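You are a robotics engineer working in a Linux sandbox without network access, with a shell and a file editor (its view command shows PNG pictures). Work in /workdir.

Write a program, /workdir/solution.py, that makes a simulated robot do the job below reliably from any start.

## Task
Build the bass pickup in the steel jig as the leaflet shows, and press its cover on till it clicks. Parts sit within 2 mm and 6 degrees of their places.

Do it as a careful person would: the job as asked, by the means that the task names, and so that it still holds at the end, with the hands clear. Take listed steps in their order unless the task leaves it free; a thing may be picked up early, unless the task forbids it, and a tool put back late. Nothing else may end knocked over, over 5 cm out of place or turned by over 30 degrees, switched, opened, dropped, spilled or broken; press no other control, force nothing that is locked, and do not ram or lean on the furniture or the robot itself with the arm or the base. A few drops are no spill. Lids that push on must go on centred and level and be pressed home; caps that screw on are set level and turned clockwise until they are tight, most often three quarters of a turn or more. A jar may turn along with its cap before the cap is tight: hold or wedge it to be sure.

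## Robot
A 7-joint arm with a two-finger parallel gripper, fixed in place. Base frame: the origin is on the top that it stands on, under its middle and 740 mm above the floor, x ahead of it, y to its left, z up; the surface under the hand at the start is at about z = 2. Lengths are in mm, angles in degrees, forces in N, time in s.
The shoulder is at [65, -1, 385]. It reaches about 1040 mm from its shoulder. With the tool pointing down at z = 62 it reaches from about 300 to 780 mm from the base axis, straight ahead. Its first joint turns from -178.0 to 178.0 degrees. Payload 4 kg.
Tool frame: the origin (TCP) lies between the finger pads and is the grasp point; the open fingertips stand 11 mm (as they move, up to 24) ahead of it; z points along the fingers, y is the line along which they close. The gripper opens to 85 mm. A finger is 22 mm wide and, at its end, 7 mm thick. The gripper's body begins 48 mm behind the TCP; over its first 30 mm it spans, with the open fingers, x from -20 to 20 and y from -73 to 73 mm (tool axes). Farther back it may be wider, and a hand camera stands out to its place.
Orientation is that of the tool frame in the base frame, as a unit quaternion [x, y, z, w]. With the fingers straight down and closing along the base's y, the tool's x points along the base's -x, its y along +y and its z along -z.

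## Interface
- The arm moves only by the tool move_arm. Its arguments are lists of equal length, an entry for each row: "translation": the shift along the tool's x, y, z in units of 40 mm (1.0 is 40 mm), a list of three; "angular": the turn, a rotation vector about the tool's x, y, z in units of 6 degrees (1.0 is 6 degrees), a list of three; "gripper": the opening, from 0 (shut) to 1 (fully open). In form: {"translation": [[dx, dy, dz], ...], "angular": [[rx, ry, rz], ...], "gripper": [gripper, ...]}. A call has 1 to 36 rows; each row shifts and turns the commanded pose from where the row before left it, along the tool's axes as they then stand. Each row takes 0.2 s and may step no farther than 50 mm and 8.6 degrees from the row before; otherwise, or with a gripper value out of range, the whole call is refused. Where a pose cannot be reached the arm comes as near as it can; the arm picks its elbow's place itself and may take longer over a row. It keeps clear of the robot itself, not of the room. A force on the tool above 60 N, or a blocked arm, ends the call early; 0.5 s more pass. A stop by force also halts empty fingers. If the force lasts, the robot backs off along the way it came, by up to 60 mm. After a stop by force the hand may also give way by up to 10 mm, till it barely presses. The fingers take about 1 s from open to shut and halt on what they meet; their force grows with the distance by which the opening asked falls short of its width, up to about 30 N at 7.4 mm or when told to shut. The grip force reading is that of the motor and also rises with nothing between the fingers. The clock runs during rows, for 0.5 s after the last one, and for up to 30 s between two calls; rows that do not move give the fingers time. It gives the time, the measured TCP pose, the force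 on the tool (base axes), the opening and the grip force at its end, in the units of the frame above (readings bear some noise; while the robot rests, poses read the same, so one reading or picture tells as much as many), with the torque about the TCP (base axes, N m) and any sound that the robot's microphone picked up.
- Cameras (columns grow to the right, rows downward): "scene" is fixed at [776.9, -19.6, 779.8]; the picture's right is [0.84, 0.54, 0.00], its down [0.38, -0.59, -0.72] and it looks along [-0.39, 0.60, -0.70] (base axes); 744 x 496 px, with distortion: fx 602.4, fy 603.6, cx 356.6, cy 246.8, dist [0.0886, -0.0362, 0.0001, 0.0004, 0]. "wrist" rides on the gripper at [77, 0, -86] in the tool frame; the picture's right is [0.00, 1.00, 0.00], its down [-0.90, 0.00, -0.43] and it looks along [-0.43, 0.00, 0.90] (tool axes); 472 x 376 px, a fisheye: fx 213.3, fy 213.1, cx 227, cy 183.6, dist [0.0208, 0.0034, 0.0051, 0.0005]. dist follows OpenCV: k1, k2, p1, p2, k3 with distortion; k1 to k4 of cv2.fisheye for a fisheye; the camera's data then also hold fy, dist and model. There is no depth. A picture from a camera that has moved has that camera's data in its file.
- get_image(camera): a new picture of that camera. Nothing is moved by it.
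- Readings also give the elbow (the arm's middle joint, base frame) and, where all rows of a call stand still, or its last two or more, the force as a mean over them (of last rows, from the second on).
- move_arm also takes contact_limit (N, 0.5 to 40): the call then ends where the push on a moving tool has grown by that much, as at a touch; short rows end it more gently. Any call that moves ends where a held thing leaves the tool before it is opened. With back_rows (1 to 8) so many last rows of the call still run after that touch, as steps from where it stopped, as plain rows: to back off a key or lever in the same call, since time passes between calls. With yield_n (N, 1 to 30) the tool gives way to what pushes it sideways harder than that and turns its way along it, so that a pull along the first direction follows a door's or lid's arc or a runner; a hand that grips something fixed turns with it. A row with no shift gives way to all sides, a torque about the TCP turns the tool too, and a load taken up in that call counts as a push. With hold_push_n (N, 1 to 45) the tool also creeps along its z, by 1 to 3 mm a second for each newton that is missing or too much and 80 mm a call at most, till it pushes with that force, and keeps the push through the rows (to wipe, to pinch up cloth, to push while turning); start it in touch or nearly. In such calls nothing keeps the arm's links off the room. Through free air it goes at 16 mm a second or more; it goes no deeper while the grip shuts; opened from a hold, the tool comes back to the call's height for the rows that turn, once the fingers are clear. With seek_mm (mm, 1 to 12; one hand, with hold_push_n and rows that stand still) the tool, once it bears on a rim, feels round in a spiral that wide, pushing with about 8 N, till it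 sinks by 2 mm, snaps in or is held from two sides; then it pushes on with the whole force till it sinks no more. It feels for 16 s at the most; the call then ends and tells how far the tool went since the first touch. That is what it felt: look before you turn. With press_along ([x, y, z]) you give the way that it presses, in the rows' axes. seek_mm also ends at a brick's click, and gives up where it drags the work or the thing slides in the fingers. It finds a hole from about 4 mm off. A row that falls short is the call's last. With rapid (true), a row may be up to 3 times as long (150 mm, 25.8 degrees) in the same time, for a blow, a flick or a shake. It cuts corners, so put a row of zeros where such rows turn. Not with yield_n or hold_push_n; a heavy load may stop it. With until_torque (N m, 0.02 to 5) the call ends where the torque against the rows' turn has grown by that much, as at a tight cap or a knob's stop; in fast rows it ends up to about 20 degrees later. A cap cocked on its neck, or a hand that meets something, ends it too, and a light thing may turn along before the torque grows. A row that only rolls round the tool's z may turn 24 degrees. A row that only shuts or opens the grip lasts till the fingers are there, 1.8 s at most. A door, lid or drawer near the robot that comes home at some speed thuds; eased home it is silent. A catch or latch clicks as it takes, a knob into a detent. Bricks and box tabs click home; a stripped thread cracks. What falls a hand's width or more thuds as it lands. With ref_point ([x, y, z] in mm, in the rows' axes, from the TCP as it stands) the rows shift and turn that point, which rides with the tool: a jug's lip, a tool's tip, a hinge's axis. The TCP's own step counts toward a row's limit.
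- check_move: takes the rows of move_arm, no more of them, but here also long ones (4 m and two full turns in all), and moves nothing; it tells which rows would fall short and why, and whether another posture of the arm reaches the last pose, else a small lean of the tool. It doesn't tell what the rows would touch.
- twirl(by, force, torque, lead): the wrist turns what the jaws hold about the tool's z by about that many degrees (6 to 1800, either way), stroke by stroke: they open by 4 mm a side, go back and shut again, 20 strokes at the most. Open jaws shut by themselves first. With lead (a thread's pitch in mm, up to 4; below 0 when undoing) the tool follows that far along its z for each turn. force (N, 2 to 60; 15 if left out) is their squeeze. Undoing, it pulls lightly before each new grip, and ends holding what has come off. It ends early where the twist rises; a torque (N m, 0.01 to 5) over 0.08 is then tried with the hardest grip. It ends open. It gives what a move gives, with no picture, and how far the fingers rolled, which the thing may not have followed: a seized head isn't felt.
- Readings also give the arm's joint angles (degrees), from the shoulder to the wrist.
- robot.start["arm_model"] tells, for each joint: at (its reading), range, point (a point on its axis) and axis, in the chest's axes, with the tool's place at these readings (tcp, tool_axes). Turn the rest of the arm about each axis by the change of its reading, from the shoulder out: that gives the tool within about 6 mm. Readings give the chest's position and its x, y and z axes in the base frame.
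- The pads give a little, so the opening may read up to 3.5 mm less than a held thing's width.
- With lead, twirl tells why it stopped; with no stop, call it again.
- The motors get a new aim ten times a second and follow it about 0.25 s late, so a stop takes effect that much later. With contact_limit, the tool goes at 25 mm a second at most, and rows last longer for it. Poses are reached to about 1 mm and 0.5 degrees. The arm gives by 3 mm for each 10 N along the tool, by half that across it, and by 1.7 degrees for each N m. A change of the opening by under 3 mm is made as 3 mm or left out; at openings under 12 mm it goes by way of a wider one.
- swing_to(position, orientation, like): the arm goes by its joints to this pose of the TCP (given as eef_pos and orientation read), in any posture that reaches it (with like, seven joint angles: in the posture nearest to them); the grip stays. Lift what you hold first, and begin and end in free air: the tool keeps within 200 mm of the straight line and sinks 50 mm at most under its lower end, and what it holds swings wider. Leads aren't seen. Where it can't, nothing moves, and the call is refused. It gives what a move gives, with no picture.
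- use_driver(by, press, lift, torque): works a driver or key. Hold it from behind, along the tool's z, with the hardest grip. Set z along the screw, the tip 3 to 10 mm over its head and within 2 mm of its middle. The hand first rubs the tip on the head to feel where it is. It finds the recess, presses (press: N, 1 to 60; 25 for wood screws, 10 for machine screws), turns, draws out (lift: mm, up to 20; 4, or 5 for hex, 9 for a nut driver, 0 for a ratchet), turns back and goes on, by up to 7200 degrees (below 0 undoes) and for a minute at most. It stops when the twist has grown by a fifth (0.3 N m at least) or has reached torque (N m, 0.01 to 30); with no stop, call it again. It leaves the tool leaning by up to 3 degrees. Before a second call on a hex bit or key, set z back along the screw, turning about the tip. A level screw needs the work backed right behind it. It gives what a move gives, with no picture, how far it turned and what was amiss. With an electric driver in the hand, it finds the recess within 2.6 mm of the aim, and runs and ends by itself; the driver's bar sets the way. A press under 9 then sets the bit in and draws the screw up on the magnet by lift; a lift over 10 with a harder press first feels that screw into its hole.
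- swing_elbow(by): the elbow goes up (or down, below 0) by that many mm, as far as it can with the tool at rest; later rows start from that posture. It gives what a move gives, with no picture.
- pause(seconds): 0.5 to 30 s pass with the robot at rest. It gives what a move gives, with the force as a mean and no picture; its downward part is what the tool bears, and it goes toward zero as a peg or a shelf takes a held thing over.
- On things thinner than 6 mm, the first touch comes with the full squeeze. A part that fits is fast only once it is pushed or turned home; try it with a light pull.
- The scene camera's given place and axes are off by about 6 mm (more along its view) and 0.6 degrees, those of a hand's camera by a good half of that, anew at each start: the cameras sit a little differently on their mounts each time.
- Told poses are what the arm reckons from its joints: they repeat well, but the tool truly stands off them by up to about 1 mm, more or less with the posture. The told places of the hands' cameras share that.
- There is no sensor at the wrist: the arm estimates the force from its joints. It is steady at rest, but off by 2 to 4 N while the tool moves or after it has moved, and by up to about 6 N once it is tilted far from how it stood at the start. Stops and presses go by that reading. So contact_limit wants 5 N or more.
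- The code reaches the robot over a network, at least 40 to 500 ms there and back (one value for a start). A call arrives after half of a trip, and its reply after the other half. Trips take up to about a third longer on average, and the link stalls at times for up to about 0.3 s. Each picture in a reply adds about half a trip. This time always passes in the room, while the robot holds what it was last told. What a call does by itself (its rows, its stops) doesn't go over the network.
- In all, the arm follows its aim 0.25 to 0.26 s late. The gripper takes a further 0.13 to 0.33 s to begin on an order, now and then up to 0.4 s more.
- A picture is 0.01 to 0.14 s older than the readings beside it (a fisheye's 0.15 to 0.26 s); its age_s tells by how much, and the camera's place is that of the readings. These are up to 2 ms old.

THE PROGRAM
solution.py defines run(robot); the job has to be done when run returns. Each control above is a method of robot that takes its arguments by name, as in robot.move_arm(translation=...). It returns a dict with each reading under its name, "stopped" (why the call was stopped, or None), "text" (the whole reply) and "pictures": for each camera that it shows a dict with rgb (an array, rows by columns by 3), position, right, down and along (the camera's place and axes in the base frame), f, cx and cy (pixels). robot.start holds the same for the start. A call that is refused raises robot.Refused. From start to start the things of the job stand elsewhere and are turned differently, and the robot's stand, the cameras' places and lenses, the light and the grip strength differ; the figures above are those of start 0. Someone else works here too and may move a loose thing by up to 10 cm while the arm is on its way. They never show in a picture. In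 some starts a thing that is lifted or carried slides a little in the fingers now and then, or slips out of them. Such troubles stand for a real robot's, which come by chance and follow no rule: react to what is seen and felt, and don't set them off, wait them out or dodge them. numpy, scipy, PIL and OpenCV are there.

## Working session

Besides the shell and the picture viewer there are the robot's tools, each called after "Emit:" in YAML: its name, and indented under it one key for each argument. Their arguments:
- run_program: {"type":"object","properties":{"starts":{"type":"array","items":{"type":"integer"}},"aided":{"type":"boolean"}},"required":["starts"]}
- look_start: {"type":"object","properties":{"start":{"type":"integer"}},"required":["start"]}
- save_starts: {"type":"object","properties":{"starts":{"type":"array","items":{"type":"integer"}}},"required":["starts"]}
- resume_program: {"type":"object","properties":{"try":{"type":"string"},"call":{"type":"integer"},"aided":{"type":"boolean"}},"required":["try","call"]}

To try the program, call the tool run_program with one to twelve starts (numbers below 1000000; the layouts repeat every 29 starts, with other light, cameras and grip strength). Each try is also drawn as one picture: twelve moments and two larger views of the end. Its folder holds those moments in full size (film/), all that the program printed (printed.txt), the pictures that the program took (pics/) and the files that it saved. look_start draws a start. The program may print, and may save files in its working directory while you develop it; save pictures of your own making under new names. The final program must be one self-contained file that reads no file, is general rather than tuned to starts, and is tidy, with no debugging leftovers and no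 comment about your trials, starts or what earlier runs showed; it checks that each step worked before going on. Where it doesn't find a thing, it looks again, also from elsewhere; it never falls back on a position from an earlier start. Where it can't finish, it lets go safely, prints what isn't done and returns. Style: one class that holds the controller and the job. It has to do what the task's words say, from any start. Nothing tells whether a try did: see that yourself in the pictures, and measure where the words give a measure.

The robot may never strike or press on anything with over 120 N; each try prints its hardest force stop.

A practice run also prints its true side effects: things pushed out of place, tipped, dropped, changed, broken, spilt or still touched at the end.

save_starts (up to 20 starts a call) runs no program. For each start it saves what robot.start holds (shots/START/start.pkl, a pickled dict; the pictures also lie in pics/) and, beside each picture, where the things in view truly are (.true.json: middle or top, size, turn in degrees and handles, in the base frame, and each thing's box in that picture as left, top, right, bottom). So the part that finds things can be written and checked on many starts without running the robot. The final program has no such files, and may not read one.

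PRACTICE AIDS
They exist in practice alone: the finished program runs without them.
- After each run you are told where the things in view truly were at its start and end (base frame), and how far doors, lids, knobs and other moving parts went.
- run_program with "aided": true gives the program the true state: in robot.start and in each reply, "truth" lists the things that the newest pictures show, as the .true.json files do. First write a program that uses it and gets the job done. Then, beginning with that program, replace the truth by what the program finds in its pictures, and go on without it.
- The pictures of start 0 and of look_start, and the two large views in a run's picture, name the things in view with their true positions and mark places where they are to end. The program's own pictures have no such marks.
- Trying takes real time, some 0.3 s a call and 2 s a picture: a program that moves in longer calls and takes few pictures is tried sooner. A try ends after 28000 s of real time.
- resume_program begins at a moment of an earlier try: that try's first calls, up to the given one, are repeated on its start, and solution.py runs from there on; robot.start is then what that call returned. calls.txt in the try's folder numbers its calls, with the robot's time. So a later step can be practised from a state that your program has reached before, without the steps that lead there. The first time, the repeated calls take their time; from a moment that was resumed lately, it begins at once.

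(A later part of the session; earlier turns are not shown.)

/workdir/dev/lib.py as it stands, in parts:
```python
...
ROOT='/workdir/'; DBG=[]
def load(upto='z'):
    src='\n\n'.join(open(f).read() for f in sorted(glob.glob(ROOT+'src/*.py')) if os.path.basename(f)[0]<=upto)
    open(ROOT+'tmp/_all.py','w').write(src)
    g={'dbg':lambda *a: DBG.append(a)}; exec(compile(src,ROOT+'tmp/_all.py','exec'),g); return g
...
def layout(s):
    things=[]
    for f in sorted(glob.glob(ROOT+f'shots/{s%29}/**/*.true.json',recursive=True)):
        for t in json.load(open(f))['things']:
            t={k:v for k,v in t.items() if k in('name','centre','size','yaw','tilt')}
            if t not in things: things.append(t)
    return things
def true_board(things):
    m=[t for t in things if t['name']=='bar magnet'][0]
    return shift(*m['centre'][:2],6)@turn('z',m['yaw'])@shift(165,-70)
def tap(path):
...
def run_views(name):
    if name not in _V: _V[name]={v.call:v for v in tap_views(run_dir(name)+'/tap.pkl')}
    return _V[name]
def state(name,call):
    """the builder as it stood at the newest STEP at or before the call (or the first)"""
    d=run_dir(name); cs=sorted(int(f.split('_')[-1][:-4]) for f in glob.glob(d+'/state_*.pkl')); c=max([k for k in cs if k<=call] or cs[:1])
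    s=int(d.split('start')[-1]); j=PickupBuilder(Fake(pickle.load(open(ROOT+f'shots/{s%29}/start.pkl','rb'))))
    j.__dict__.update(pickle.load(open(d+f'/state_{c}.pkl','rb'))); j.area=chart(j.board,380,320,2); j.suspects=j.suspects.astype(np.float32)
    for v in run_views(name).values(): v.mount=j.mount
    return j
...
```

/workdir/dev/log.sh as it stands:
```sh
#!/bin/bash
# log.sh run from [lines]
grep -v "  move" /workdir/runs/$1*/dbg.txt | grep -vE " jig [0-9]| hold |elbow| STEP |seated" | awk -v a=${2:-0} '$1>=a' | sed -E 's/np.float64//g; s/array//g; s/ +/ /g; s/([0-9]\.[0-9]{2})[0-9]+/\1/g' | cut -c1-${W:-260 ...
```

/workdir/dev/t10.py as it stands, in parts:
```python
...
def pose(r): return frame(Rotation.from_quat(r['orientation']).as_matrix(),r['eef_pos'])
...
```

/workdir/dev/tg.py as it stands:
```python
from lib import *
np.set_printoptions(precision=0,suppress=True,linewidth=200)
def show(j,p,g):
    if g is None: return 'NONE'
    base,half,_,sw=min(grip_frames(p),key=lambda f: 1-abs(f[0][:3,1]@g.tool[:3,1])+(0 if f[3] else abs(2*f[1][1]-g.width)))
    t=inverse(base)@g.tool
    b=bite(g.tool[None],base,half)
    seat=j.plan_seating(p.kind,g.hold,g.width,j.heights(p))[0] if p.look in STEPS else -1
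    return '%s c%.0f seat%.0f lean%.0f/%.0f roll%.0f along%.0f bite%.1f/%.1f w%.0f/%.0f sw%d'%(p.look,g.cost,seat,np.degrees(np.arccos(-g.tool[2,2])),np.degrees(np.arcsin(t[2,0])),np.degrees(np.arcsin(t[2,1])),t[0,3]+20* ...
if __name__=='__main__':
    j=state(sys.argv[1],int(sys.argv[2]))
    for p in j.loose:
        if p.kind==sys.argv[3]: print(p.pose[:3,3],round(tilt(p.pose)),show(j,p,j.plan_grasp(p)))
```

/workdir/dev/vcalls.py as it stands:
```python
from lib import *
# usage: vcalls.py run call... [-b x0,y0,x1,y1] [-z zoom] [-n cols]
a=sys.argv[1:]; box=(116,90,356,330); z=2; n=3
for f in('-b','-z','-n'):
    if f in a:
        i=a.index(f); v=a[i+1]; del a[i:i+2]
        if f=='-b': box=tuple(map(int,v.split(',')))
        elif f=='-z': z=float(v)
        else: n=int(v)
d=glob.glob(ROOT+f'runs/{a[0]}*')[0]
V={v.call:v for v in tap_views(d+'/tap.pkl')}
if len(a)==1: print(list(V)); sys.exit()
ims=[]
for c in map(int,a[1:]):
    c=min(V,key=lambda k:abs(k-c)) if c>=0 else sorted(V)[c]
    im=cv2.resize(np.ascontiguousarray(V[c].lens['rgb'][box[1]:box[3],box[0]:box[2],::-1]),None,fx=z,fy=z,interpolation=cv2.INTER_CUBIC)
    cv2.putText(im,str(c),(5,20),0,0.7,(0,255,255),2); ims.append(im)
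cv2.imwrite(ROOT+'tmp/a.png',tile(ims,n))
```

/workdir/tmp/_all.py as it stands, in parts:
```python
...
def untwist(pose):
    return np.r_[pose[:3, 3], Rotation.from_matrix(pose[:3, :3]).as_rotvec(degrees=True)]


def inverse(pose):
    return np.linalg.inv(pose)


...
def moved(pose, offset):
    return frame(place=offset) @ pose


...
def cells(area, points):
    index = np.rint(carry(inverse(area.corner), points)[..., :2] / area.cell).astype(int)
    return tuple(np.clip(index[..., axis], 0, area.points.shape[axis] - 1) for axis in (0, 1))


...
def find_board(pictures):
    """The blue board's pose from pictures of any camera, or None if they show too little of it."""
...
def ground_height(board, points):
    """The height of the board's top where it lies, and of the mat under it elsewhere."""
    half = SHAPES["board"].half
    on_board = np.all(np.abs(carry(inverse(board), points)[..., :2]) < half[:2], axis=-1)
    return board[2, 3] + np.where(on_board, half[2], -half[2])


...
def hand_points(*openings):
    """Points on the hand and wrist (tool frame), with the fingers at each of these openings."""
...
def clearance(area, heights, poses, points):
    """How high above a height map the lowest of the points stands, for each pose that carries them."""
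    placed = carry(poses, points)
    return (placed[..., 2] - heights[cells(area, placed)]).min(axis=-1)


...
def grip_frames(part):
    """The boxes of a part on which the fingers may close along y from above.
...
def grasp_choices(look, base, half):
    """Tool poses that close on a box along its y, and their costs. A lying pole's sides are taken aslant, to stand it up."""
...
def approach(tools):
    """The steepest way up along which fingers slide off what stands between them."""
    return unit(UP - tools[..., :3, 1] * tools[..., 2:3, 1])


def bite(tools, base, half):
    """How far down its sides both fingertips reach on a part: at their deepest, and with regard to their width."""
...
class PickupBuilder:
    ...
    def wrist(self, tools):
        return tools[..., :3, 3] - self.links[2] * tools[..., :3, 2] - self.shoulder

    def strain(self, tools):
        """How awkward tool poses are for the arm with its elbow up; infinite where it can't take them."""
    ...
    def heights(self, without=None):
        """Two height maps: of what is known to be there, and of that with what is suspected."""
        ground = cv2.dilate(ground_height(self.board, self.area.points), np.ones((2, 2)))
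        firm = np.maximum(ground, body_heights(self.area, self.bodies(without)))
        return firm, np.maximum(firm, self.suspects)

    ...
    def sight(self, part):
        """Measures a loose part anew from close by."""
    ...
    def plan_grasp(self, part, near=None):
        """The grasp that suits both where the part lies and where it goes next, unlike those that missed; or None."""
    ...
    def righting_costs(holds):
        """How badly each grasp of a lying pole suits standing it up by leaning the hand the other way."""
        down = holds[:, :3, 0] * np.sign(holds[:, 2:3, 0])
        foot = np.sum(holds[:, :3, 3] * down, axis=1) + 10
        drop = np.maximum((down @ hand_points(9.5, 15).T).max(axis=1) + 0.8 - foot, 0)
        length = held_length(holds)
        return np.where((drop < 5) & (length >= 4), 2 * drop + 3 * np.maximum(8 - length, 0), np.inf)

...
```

View /workdir/tmp/a.png

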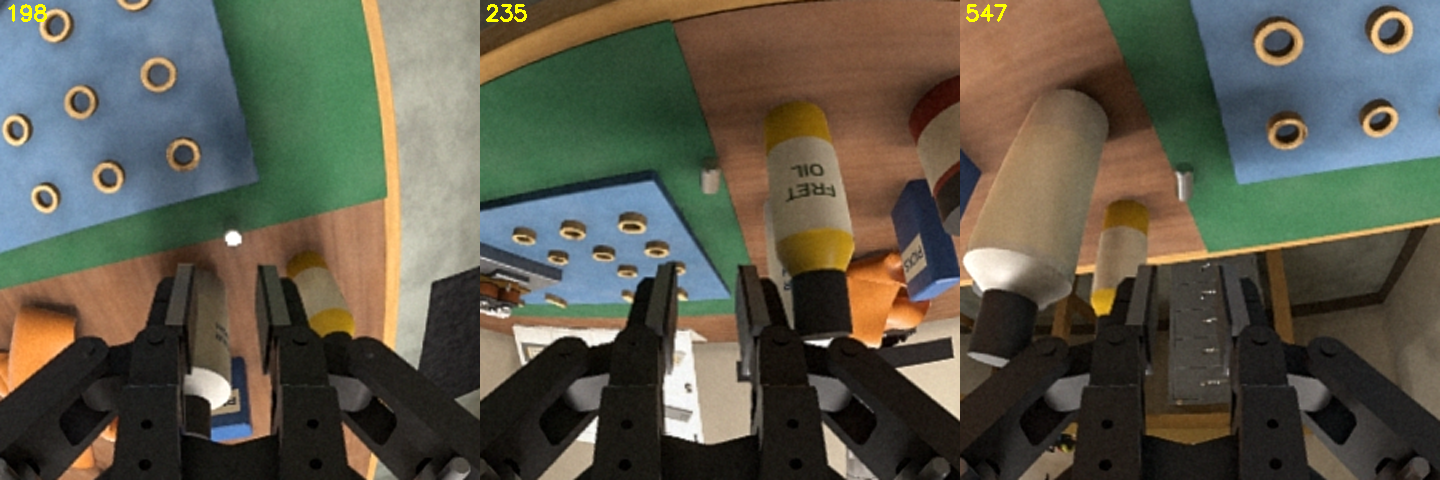

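```bash
cd /workdir && n=$(grep -n SETBACK runs/025_start129/dbg.txt | head -1 | cut -d: -f1); sed -n "$((n-7)),$((n))p" runs/025_start129/dbg.txt | cut -c1-200; W=270 dev/log.sh 025_start129 $(sed -n "${n}p" runs/025_start129/dbg.txt | cut -d' ' -f1) 400 | head -48; for s in 136 141 144; do n=$(grep -n SETBACK runs/025_start$s/dbg.txt | head -1 | cut -d: -f1); sed -n "$((n-6)),$((n+0))p" runs/025_start$s/dbg.txt | cut -c1-170;  W=270 dev/log.sh 025_start$s $(sed -n "${n}p" runs/025_start$s/dbg.txt | cut -d' ' -f1) 5; done
```

```text
99  sighted pole 0.73 [-0.17  0.59 -0.09  0.34  0.68 -0.  ]
99  grasp [  0.37   1.38 -27.64   6.54  -8.53  74.8 ] 22.5 13
100   move 3 [188.26 356.29  54.22] [-0.06 -0.79  0.46  0.12  0.28  0.03] [ 65  50  -2 108  -3  31  -6] 166.7 22.8 [0.1, 0.3, 0.7]   
101   move 7 [187.84 356.55  38.22] [ 0.87  0.06 -0.36  0.23  0.33  0.12] [ 65  53  -2 108  -3  29  -6] 168.7 22.8 [0.5, -0.2, 2.3]   
102   move 1 [188.01 356.78  38.28] [ 0.61  0.04 -0.25 -0.34 -0.04  0.14] [ 65  53  -2 107  -3  30  -7] 170.1 9.2 [0.6, 0.6, 2.6]   
103   move 5 [188.13 356.93  63.31] [-0.03 -0.14 -0.08 -0.24 -0.03  0.1 ] [ 65  49  -2 108  -3  33  -7] 171.9 9.2 [0.3, -0.1, -0.9]   
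104   move 13 [361.53 583.9   90.83] [-5.24  3.3  -8.93 -0.08 -0.33 -0.65] [ 61  71   8  40 -15  76 -37] 174.8 0.0 [-1.5, 0.5, 1.3]  stopped in row 11: the held thing left the tool; the command 
104 SETBACK stopped in row 11: the held thing left the tool; the commanded pose is now the measured one
104 SETBACK stopped in row 11: the held thing left the tool; the commanded pose is now the measured one
123 survey cover 323,781,18 t0 0.79; pole 215,490,19 t3 0.65; pole 203,459,19 t3 0.64; pole 175,658,11 t3 0.63; pole 181,560,10 t1 0.63; pole 287,471,18 t1 0.58; pole 329,725,19 t0 0.54; lying pole 318,516,14 t0 0.57; lying pole 359,336,14 t0 0.15;
132 on jig pole [132. 47. 4.] t2 s0.34 m0.23; pole [133. 39. 4.] t0 s0.19 m0.08; pole [-30. 14. 38.] t1 s0.20 m0.08; pole [-34. -15. 38.] t1 s0.20 m0.07; pole [-80. 28. 15.] t6 s0.36 m0.05;
135 sighted pole 0.68 [0.02 0.68 0. 0.71 0.97 0. ]
135 grasp [ 0. -0. -26.1 -0. -0. 90. ] 22.5 7
143 seat pole drop 4.3 gap 3.3 [ 0.16 -0.13 3.3 0.23 -0.11 -0.22]
146 felt -0.4 0.3
149 sighted pole 0.79 [ 0.22 0.55 -0.02 0.73 1.98 -0. ]
149 grasp [ -0. -0. -26.1 0. -0. 105. ] 22.5 9
157 seat pole drop 3.5 gap 2.4 [-0.07 -0.33 2.44 0.06 0.12 -0.18]
160 felt -1.0 -0.4
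163 sighted pole 0.63 [-0.17 0.17 -0.07 -0.81 2.19 0. ]
163 grasp [ 0. 0. -26.1 0. -0. 45. ] 22.5 8
171 seat pole drop 4.6 gap 3.2 [ 0.08 -0.07 3.14 0.11 -0.2 -0.13]
174 felt -0.9 -0.2
177 sighted pole 0.59 [-0.26 0.32 -0.07 1.21 1.35 0. ]
177 grasp [ 0. 0. -26.1 0. -0. 45. ] 22.5 14
185 seat pole drop 8.3 gap 11.3 [-0.13 0.2 11.35 -0.3 -0.03 -0.18]
189 seat pole drop 8.3 gap 11.6 [-0.02 0.05 11.54 0.03 0.21 0.23]
193 seat pole drop 8.3 gap 11.7 [ 0.02 0.14 11.67 -0.01 0.23 0.23]
197 seat pole drop 8.3 gap 6.8 [-0.93 0.16 6.81 -0.05 0.25 0.13]
200 felt -1.0 -0.3
203 sighted pole 0.66 [-0.02 0.43 -0.03 1.64 0.52 0. ]
203 grasp [ 0. 0. -26.1 -0. -0. 75. ] 22.5 8
211 seat pole drop 4.5 gap 3.3 [ 0.49 0.36 3.25 0.1 -0.17 0.13]
214 felt -0.9 -0.1
217 sighted pole 0.55 [ 0.05 0.39 -0.01 0.51 0.92 0. ]
217 grasp [ -1.89 -1.09 -28.12 -3.93 14.65 29.83] 22.5 16
225 seat pole drop 5.5 gap 3.6 [ 0.38 0.27 3.63 -0.04 0.11 0.03]
228 felt -1.3 -0.5
231 sighted lying pole 0.5 [ 1.1 0.13 -0.11 -0. -0.09 -1.15]
231 grasp [ 9.99 0. -23.03 -0. -30. 0. ] 22.5 6
236 SETBACK the fingers missed the pole
255 survey cover 323,781,18 t0 0.79; lying pole 318,516,15 t0 0.52; lying pole 368,809,6 t0 0.34;
264 on jig lying pole [-95. 35. -2.] t0 s0.70 m0.64; pole [133. 47. 4.] t3 s0.36 m0.25; pole [-36. 13. 42.] t2 s0.26 m0.19; pole [-85. 31. 3.] t4 s0.31 m0.16; lying pole [-87. 33. -1.] t0 s0.58 m0.14;
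267 sighted pole 0.43 [10.28 7.23 -0.15 -4.32 1.3 0.03]
267 SETBACK there is no room to grasp the pole
286 survey cover 323,781,18 t0 0.79; lying pole 314,516,15 t0 0.56; lying pole 356,335,13 t0 0.19;
295 on jig pole [132. 47. 4.] t0 s0.33 m0.23; pole [-24. 1. 43.] t3 s0.31 m0.06; pole [-19. 16. 37.] t5 s0.27 m0.06; lying pole [-38. 10. 36.] t0 s0.29 m0.05; pole [-80. 28. 16.] t6 s0.36 m0.05;
298 sighted lying pole 0.82 [ 4.31 -0.5 -0.63 -0. -0.12 0.89]
298 grasp [ 16.09 0. -22.7 -0. -45. -0. ] 22.5 35
303 SETBACK the fingers missed the pole
322 survey cover 323,781,18 t0 0.80; lying pole 316,517,15 t0 0.44; lying pole 368,809,6 t0 0.35;
331 on jig lying pole [-96. 35. -2.] t0 s0.69 m0.64; lying pole [-92. 34. -2.] t0 s0.56 m0.30; pole [133. 47. 4.] t1 s0.35 m0.24; pole [-85. 32. 3.] t7 s0.32 m0.17; pole [-91. 31. 3.] t2 s0.31 m0.13;
334 sighted pole 0.41 [ 9.67 5.77 0.4 -0.66 4.01 -0.01]
337 sighted pole 0.44 [ 0.76 2.08 -0.18 -2.15 1.01 0. ]
337 grasp [ -8.95 2.4 -31.76 2.62 19.89 -14.85] 22.5 77
342 SETBACK the fingers missed the pole
27  grasp [-12.     0.   -21.44   0.    -0.     0.  ] 38.0 21
28   move 4 [244.59 404.25  56.13] [ 0.45  0.11  0.53  0.2   0.21 -0.31] [ 71  50   8 106 -16  24  39] 69.3 38.1 [2.7, -0.6, -0.2]   
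29   move 6 [244.58 404.25  43.13] [-0.26 -0.28 -0.36  0.04 -0.27  0.18] [ 71  52   8 106 -16  24  39] 71.3 38.1 [1.2, -1.3, 0.9]   
30   move 1 [244.5  404.18  43.24] [ 0.01 -0.2  -0.66  0.03 -0.19  0.13] [ 71  51   8 106 -16  23  39] 72.9 31.9 [1.1, -1.2, 1.3]   
31   move 4 [244.44 404.18  68.44] [ 0.13 -0.34  0.64  0.02 -0.13  0.09] [ 72  48   9 106 -15  26  38] 74.5 31.9 [2.0, 1.9, -1.5]   
32   move 12 [405.32 594.88  62.69] [-26.74   2.24  -9.83   0.12  -0.27  -4.98] [ 68  69  22  52 -25  62   3] 77.1 0.0 [-0.7, 1.3, 1.1]  stopped in row 10: the held thing
32 SETBACK stopped in row 10: the held thing left the tool; the commanded pose is now the measured one
32 SETBACK stopped in row 10: the held thing left the tool; the commanded pose is now the measured one
51 survey plate 193,627,13 t13 0.67; cover 175,731,14 t7 0.71; magnet 344,531,22 t14 0.57; coil 399,745,17 t1 0.72; coil 308,728,16 t2 0.68; pole 453,429,11 t2 0.65; pole 183,567,10 t3 0.64; pole 201,521,19 t3 0.57; pole 211,419,20 t2 0.56; pole 287,474,19 t2 0.54; pole
54 sighted magnet 0.86 [-1.39 0.06 0.99 -1.13 -1.78 -0.17]
54 grasp [ 0. -0. -21.15 0. 0. -180. ] 45.0 9
64 seat magnet drop 0.0 gap 1.9 [-0.63 0.06 0.18 -0.61 -2.53 -0.11]
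99  grasp [ -0.    0.  -26.1  -0.   -0.  120. ] 22.5 7
100   move 3 [341.69 444.58  61.17] [-0.14 -0.01 -0.52 -0.17  0.17  0.22] [ 57  56   0  86   0  40 -10] 179.7 22.8 [0.3, -2.2, -1.3]   
101   move 7 [341.71 444.57  45.17] [-0.19  0.46  0.48 -0.17  0.17  0.22] [ 57  57   0  86   0  38 -10] 181.7 22.8 [0.5, -1.4, 0.7]   
102   move 1 [341.76 444.43  45.03] [ 0.05  0.54  0.03  0.22 -0.36  0.14] [56 58  0 85  0 39 -9] 183.2 9.1 [0.7, -1.5, 0.6]   
103   move 5 [341.9  444.33  70.02] [-0.02  0.16  0.02  0.15 -0.25  0.1 ] [56 55  0 86  0 41 -9] 184.8 9.1 [-0.3, -0.9, -0.9]   
104   move 9 [373.75 583.15  88.69] [-95.44  38.04  -0.13  -0.17  -2.17   5.19] [57 56 -1 77  1 47 -9] 186.1 0.0 [0.0, -1.0, -0.1]  stopped in row 4: the held thing left 
104 SETBACK stopped in row 4: the held thing left the tool; the commanded pose is now the measured one
104 SETBACK stopped in row 4: the held thing left the tool; the commanded pose is now the measured one
123 survey cover 246,715,17 t0 0.75; pole 341,444,19 t1 0.59; pole 397,444,19 t2 0.59; pole 429,412,19 t0 0.56; pole 283,345,19 t1 0.54; pole 387,271,11 t0 0.51; pole 198,438,18 t2 0.50; pole 198,409,18 t2 0.48; pole 371,406,19 t0 0.47;
132 on jig pole [118. 87. 4.] t2 s0.65 m0.51; lying pole [-121. 96. -12.] t0 s0.33 m0.14; lying pole [130. 83. -1.] t0 s0.58 m0.10; pole [36. 16. 37.] t5 s0.22 m0.08; lying pole [79. 96. -1.] t0 s0.33 m0.07;
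135 sighted pole 0.59 [-0.48 -0.21 -0.08 -0.59 -1.11 -0. ]
135 grasp [ 0. 0. -26.1 -0. 0. -135. ] 22.5 7
46  grasp [  -0.38    0.    -16.02   -7.85    0.   -179.83] 65.0 4
47   move 4 [235.07 534.57  48.61] [-0.49  0.28 -0.12 -0.32 -0.17 -0.06] [70 58  1 84 -7 35 -1] 88.8 65.2 [0.9, 0.3, 0.9]   
48   move 6 [234.24 535.01  34.14] [-0.28  0.33 -0.19  0.13 -0.03 -0.05] [70 59  0 84 -7 34 -1] 90.5 65.2 [0.2, 0.7, 0.6]   
49   move 1 [234.28 534.89  34.19] [-0.19 -0.02 -0.42  0.19  0.04 -0.04] [70 59  0 84 -7 34 -1] 92.4 51.9 [0.2, 0.8, 0.7]   
50   move 5 [234.26 534.83  59.31] [-0.14  0.24  0.09  0.03 -0.03 -0.03] [70 57  0 84 -7 36 -1] 94.0 51.9 [0.8, -0.5, 0.9]   
51   move 8 [344.55 579.8   62.83] [ -44.48 -110.25    6.84    4.86    7.6    27.6 ] [70 57  0 84 -7 36 -1] 94.6 26.1 [1.0, -0.4, 0.8]  stopped in row 1: the held thing l
51 SETBACK stopped in row 1: the held thing left the tool; the commanded pose is now the measured one
51 SETBACK stopped in row 1: the held thing left the tool; the commanded pose is now the measured one
70 survey plate 234,539,18 t8 0.64; cover 297,772,17 t0 0.78; coil 193,708,14 t16 0.65; coil 193,813,14 t10 0.62; pole 448,368,11 t1 0.63; pole 427,587,19 t1 0.59; pole 415,531,19 t0 0.57; pole 426,493,19 t1 0.54; pole 337,674,18 t0 0.53; pole 257,327,10 t3 0.51; pole 3
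73 sighted plate 0.89 [ 0.02 0.49 -0. 0.19 -0.14 -0.13]
73 grasp [ -0.38 0. -16.02 -7.85 0. -179.83] 65.0 3
83 seat plate drop 0.0 gap -0.5 [ 0.3 -0. -0.52 0.24 -0. -0.02]
```

```bash
cd /workdir && awk '($1>=229 && $1<=236) || ($1>=296 && $1<=303)' runs/025_start129/dbg.txt | cut -c1-200; cd dev; python vcalls.py 025_start129 231 264 267 298 -z 1.5 -n 4 -b 116,60,356,320; grep -h -A1 "sighted lying pole" ../runs/0{22,25}*/dbg.txt | grep grasp | cut -c1-80
```

```text
229   move 13 [359.02 346.86  82.09] [ 0.1   0.79 -0.07  0.04  0.14 -0.01] [57 62 -3 75 19 70 20] 376.6 22.8 [-0.8, -1.2, 1.5]   
231  sighted lying pole 0.5 [ 1.1   0.13 -0.11 -0.   -0.09 -1.15]
231  grasp [  9.99   0.   -23.03  -0.   -30.     0.  ] 22.5 6
232   move 3 [359.07 347.93  53.59] [ 0.54  0.23 -0.21 -0.03 -0.05 -0.05] [57 65 -3 74 19 68 18] 379.1 22.8 [-0.3, 0.1, -0.1]   
233   move 7 [359.07 347.93  37.09] [ 0.34 -0.47  0.25  0.03 -0.15 -0.15] [57 67 -3 73 19 67 18] 381.1 22.8 [-1.1, 1.0, 1.0]   
234   move 1 [358.93 347.98  36.97] [ 0.29 -0.33  0.26  0.02 -0.1  -0.11] [57 67 -3 73 19 67 18] 382.4 0.0 [-0.9, 1.1, 0.8]   
235   move 1 [358.83 348.02  36.86] [ 0.25 -0.23  0.27  0.02 -0.07 -0.08] [57 67 -3 73 19 67 18] 383.6 22.8 [-1.1, 1.1, 0.7]   
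236   move 5 [358.81 348.04  76.75] [-0.33 -0.21  0.71 -0.05  0.05  0.05] [57 62 -4 75 19 69 19] 385.2 22.8 [-0.5, 1.0, -1.8]   
236 SETBACK the fingers missed the pole
296   move 8 [356.53 351.54  80.69] [ 0.03 -0.05 -0.9   0.02  0.38  0.24] [59 74 -6 55 23 92 16] 474.5 22.4 [-2.5, 0.9, 0.7]   
298  sighted lying pole 0.82 [ 4.31 -0.5  -0.63 -0.   -0.12  0.89]
298  grasp [ 16.09   0.   -22.7   -0.   -45.    -0.  ] 22.5 35
299   move 3 [356.9  355.8   52.21] [ 0.36 -0.5   0.93  0.26 -0.03  0.16] [59 77 -6 53 23 91 16] 476.9 22.4 [-1.1, -0.6, 1.6]   
300   move 7 [356.9  355.8   35.71] [ 0.15 -0.4   0.43 -0.25  0.   -0.24] [60 79 -6 52 24 91 17] 478.9 22.4 [-1.2, 0.6, 1.1]   
301   move 1 [356.78 355.74  35.59] [ 0.1  -0.18  0.16 -0.07 -0.1  -0.13] [60 79 -6 52 24 91 17] 480.1 0.0 [-1.1, 0.7, 1.5]   
302   move 1 [356.73 355.73  35.53] [ 0.07 -0.13  0.11 -0.16  0.03 -0.13] [60 79 -6 52 24 91 17] 481.3 22.8 [-1.1, 0.7, 1.4]   
303   move 6 [356.69 355.72  75.49] [ 0.62 -0.19 -0.63  0.03  0.1   0.03] [60 75 -6 54 24 92 17] 483.1 22.8 [-0.2, 1.3, -1.1]   
303 SETBACK the fingers missed the pole
183  grasp [ 15.09  -0.   -21.07   0.   -45.    -0.  ] 22.5 6
209  grasp [ 12.09   0.   -22.3   -0.   -35.     0.  ] 22.5 7
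198  grasp [ 10.99   0.   -22.62  -0.   -30.    -0.  ] 22.5 7
231  grasp [  9.99   0.   -23.03  -0.   -30.     0.  ] 22.5 6
298  grasp [ 16.09   0.   -22.7   -0.   -45.    -0.  ] 22.5 35
373  grasp [ 10.99   0.   -24.17   0.   -30.     0.  ] 22.5 52
198  grasp [ 10.99  -0.   -24.01  -0.   -30.     0.  ] 22.5 18
232  grasp [ 15.09   0.   -22.45  -0.   -35.    -0.  ] 22.5 13
258  grasp [ 15.09   0.   -21.07   0.   -45.    -0.  ] 22.5 5
235 SETBACK there is no room to grasp the pole
357 SETBACK there is no room to grasp the pole
416 SETBACK there is no room to grasp the pole
547  grasp [  9.99   0.   -23.16   0.   -30.     0.  ] 22.5 22
225  grasp [ 15.09  -0.   -21.07   0.   -45.     0.  ] 22.5 4
```

View /workdir/tmp/a.png

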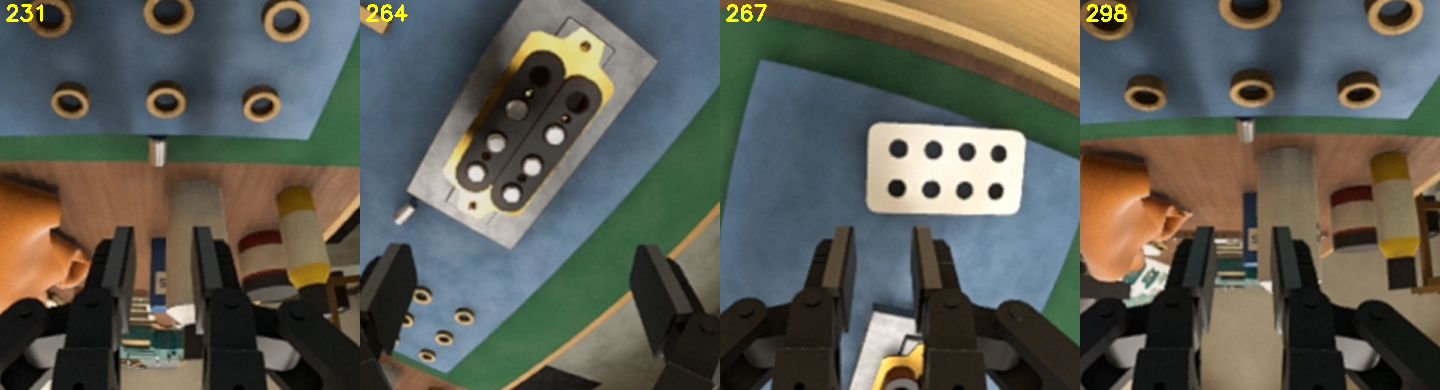

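```bash
cd /workdir/dev && cat > /tmp/t.py <<'E'
import sys; sys.path.insert(0,'/workdir/dev')
from tg import *
np.set_printoptions(precision=1)
def why(j,p):
    firm,wary=j.heights(p); print('pole',p.pose[:3,3],'floor',ground_height(j.board,p.pose[:3,3]),'board',j.board[2,3], show(j,p,j.plan_grasp(p)))
    for base,half,extra,sw in grip_frames(p):
        tools,costs=grasp_choices(p.look,base,half); st=j.strain(tools); ok=np.isfinite(st+costs); tools=tools[ok]
        for slack in (13,6):
            pts,up=hand_points(2*half[1],2*half[1]+slack),approach(tools)
            rise=np.maximum(1.2-clearance(j.area,firm,tools,pts),0)/up[:,2]; r=moved(tools,up*rise[:,None]); d=bite(r,base,half)[0]
            print('  ',half,slack,ok.sum(),'best depth',d.max(),'n>6.5',(d>6.5).sum(), 'right',np.isfinite(j.righting_costs(inverse(r)@p.pose))[d>6.5].sum())
    c=cells(j.area,p.pose[:3,3]); print(firm[c[0]-12:c[0]+13:2,c[1]-12:c[1]+13:2].round().astype(int))
j=state('025_start129',264)
for p in j.loose: print(p.look,p.pose[:3,3],p.merit)
why(j,j.loose[0])
j=state('025_start143',232); p=[p for p in j.loose if p.kind=='pole'][0]
print(show(j,p,j.plan_grasp(p))); v=run_views('025_start143')[235]; j.look=lambda: v; j.sight(p); why(j,p)
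E
python /tmp/t.py
```

```text
lying pole [315.7 515.2  15.2] 0.6445542712088016
pole [297.8 743.   20.1] 0.24618472165722574
cover [323.2 781.5  18.5] 0.7909177405174544
lying pole [368.5 809.4   6.7] 0.33783408901392636
pole [315.7 515.2  15.2] floor 9.719412920747468 board 5.719412920747468 NONETraceback (most recent call last):
  File "/tmp/t.py", line 15, in <module>
    why(j,j.loose[0])
    ~~~^^^^^^^^^^^^^^
  File "/tmp/t.py", line 10, in why
    rise=np.maximum(1.2-clearance(j.area,firm,tools,pts),0)/up[:,2]; r=moved(tools,up*rise[:,None]); d=bite(r,base,half)[0]
                                                                                                       ~~~~^^^^^^^^^^^^^
  File "/workdir/tmp/_all.py", line 772, in bite
    edges = edges.reshape(len(tools), -1, 2, 3)
ValueError: cannot reshape array of size 0 into shape (0,newaxis,2,3)
```

```bash
cd /workdir/dev && sed -i "s/; tools=tools\[ok\]/; tools=tools[ok]\n        if not ok.any(): print('   none reachable',half); continue/" /tmp/t.py && python /tmp/t.py
```

```text
lying pole [315.7 515.2  15.2] 0.6445542712088016
pole [297.8 743.   20.1] 0.24618472165722574
cover [323.2 781.5  18.5] 0.7909177405174544
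lying pole [368.5 809.4   6.7] 0.33783408901392636
pole [315.7 515.2  15.2] floor 9.719412920747468 board 5.719412920747468 NONE
   none reachable [10.   4.8  4.8]
   [ 4.8 10.   4.8] 13 70 best depth 0.0 n>6.5 0 right 0
   [ 4.8 10.   4.8] 6 70 best depth 2.050627089145916 n>6.5 0 right 0
[[10 10 10 10 10 10 10 10 10 10 10 10 10]
 [10 10 10 10 10 10 10 10 10 10 10 10 10]
 [10 10 10 10 10 10 10 10 10 10 10 10 10]
 [10 10 10 10 10 10 10 10 10 10 10 10 10]
 [10 10 10 10 10 10 10 10 10 10 10 10 10]
 [10 10 10 10 10 10 10 10 10 10 10 10 10]
 [10 10 10 10 10 10 10 10 10 10 10 10 10]
 [10 10 10 10 10 10 10 10 10 10 10 10 10]
 [10 10 10 10 10 10 10 10 10 10 10 10 10]
 [10 10 10 10 10 10 10 10 10 10 10 10 10]
 [10 10 10 10 10 10 10 10 10 10 10 10 10]
 [23 23 23 23 23 23 23 23 10 10 10 10 10]
 [23 23 23 23 23 23 23 23 23 10 10 10 10]]
lying pole c78 seat-1 lean40/-40 roll0 along-4 bite8.4/4.2 w10/22 sw0
pole [524.8 170.4   7.8] floor 9.636627675208437 board 5.6366276752084365 NONE
   [10.   4.8  4.8] 13 202 best depth 8.5 n>6.5 8 right 0
   [10.   4.8  4.8] 6 202 best depth 8.5 n>6.5 8 right 0
   [ 4.8 10.   4.8] 13 53 best depth 5.355586753228103 n>6.5 0 right 0
   [ 4.8 10.   4.8] 6 53 best depth 5.355586753228103 n>6.5 0 right 0
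[[ 2  2  2  2  2  2  2  2  2  2  2  2  2]
 [ 2  2  2  2  2  2  2  2  2  2  2  2  2]
 [ 2  2  2  2  2  2  2  2  2  2  2  2  2]
 [ 2  2  2  2  2  2  2  2  2  2  2  2  2]
 [ 2  2  2  2  2  2  2  2  2  2  2  2  2]
 [ 2  2  2  2  2  2  2  2  2  2  2  2  2]
 [ 2  2  2  2  2 10 10 10 10 10 10 10 10]
 [ 2  2  2  2  2 10 10 10 10 10 10 10 10]
 [ 2  2  2  2  2 10 10 10 10 10 10 10 10]
 [ 2  2  2  2  2 10 10 10 10 10 10 10 10]
 [ 2  2  2  2  2 10 10 10 10 10 10 10 10]
 [ 2  2  2  2  2 10 10 10 10 10 10 10 10]
 [ 2  2  2  2  2 10 10 10 10 10 10 10 10]]
```

```bash
cd /workdir/dev && cat > /tmp/t.py <<'E'
import sys; sys.path.insert(0,'/workdir/dev')
from tg import *
np.set_printoptions(precision=2)
j=state('025_start129',264); p=j.loose[0]; print(p.pose)
base,half,_,_=grip_frames(p)[0]; tools,costs=grasp_choices(p.look,base,half); print(len(tools),np.isfinite(costs).sum(),np.isfinite(j.strain(tools)).sum(), np.linalg.norm(j.wrist(tools),axis=1).min(), j.shoulder,j.links)
np.set_printoptions(precision=0)
for d in sorted(glob.glob(ROOT+'runs/02[0-9]_*')):
    fs=sorted(glob.glob(d+'/state_*.pkl'),key=lambda f:int(f.split('_')[-1][:-4]))
    if not fs: continue
    s=int(d.split('start')[-1]); B=true_board(layout(s)); last=None; out=[]
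    st=tap(d+'/tap.pkl')[0][2]
    if 'pictures' not in st or not st['pictures']: continue
    b0=find_board(st['pictures'].values())
    for f in fs:
        b=pickle.load(open(f,'rb'))['board']
        if last is None or not np.allclose(b,last): out.append(untwist(inverse(B)@b)[[0,1,2,5]])
        last=b
    print(d.split('/')[-1],untwist(inverse(B)@b0)[[0,1,5]],*out[:3])
E
python /tmp/t.py
```

```text
[[ -0.23   0.97  -0.   315.75]
 [ -0.97  -0.23  -0.01 515.25]
 [ -0.01  -0.     1.    15.17]
 [  0.     0.     0.     1.  ]]
912 912 0 347.4134761342918 [ 59.9  -0.1 384.9] [420.78 314.44 309.5 ]
020_start90 [10.  7. -3.] [ 1. -0. -1. -0.] [ 0. -0. -1. -0.] [ 1. -0. -1. -0.]
020_start91 [ 2. -1.  0.] [ 1.  1. -1.  0.] [ 1.  1. -1.  0.] [ 1.  1. -1.  0.]
020_start92 [0. 5. 0.] [-0.  0. -1.  0.] [ 0.  0. -1. -0.] [ 0.  0. -1. -0.]
020_start93 [ 8. -3.  0.] [ 0.  0. -0. -0.] [ 0.  0. -0. -0.] [ 0.  0. -0. -0.]
021_start101 [2. 5. 0.] [ 0. -0. -1. -0.] [ 1. -0. -1. -0.]
021_start102 [-18.  -3.   0.] [ 1. -0. -0. -0.] [ 1. -0. -0.  0.] [ 1. -0. -0.  0.]
021_start95 [ 0. -9.  0.] [ 1.  1. -0.  0.] [ 1.  1. -1.  0.]
021_start96 [-8. -5.  0.] [ 0. -1. -0.  0.] [ 0. -1. -1.  0.] [ 0. -1. -1. -0.]
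021_start97 [ 0. -1.  0.] [ 1. -0. -0. -0.]
021_start99 [-2. -1.  0.] [ 0. -0. -1. -0.] [ 0. -0. -1. -0.] [ 0. -0. -1. -0.]
022_start119 [-6.  7.  0.] [ 0. -0. -1.  0.] [ 0. -0. -1.  0.] [ 0. -0. -1.  0.]
022_start120 [-6. -1.  0.] [ 1. -1.  0. -0.]
022_start121 [-8.  5.  0.] [ 2. -1.  0.  0.]
022_start122 [ 0. -3.  0.] [ 1. -0. -0.  0.] [ 1. -0. -0. -0.] [ 1. -0. -0.  0.]
022_start124 [ 0. -1.  0.] [ 0.  0. -1. -0.]
022_start125 [ 0. -5.  0.] [ 1. -1. -1. -0.]
022_start126 [ 0. -9.  0.] [-0.  1. -1. -0.]
022_start128 [-2. -9.  0.] [ 0.  1. -1.  0.]
025_start129 [-20. -13.   0.] [-26.  -0.  -0.   0.] [-26.  -0.  -0.  -0.] [-26.  -0.  -0.   0.]
025_start130 [ 2. -3.  0.] [ 0. -0. -0. -0.] [ 0. -1. -0. -0.]
025_start131 [38. -3. -3.] [41. -1. -0. -0.]
025_start135 [14.  5.  0.] [ 1. -1. -0. -0.]
025_start136 [ 4. -5.  0.] [ 0. -0. -0. -0.] [ 0. -0. -0. -0.]
025_start138 [-10.   5.   0.] [ 1. -0. -0. -0.]
025_start139 [-6. -9.  0.] [ 1. -0. -1. -0.]
025_start140 [-10. -13.   0.] [ 0. -0. -0.  0.]
025_start141 [-2. -5.  0.] [-1. -0. -1. -0.] [-0. -0. -1. -0.]
025_start143 [-22.  -9.   0.] [-28.   0.  -0.   0.] [-26.   0.  -0.   0.] [-26.   0.  -0.  -0.]
025_start144 [-12.  -5.   0.] [ 0.  0. -1. -0.] [ 0.  0. -1. -0.]
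025_start148 [2. 7. 0.] [ 0. -0. -1.  0.] [ 0. -0. -1. -0.] [ 0. -0. -1.  0.]
```

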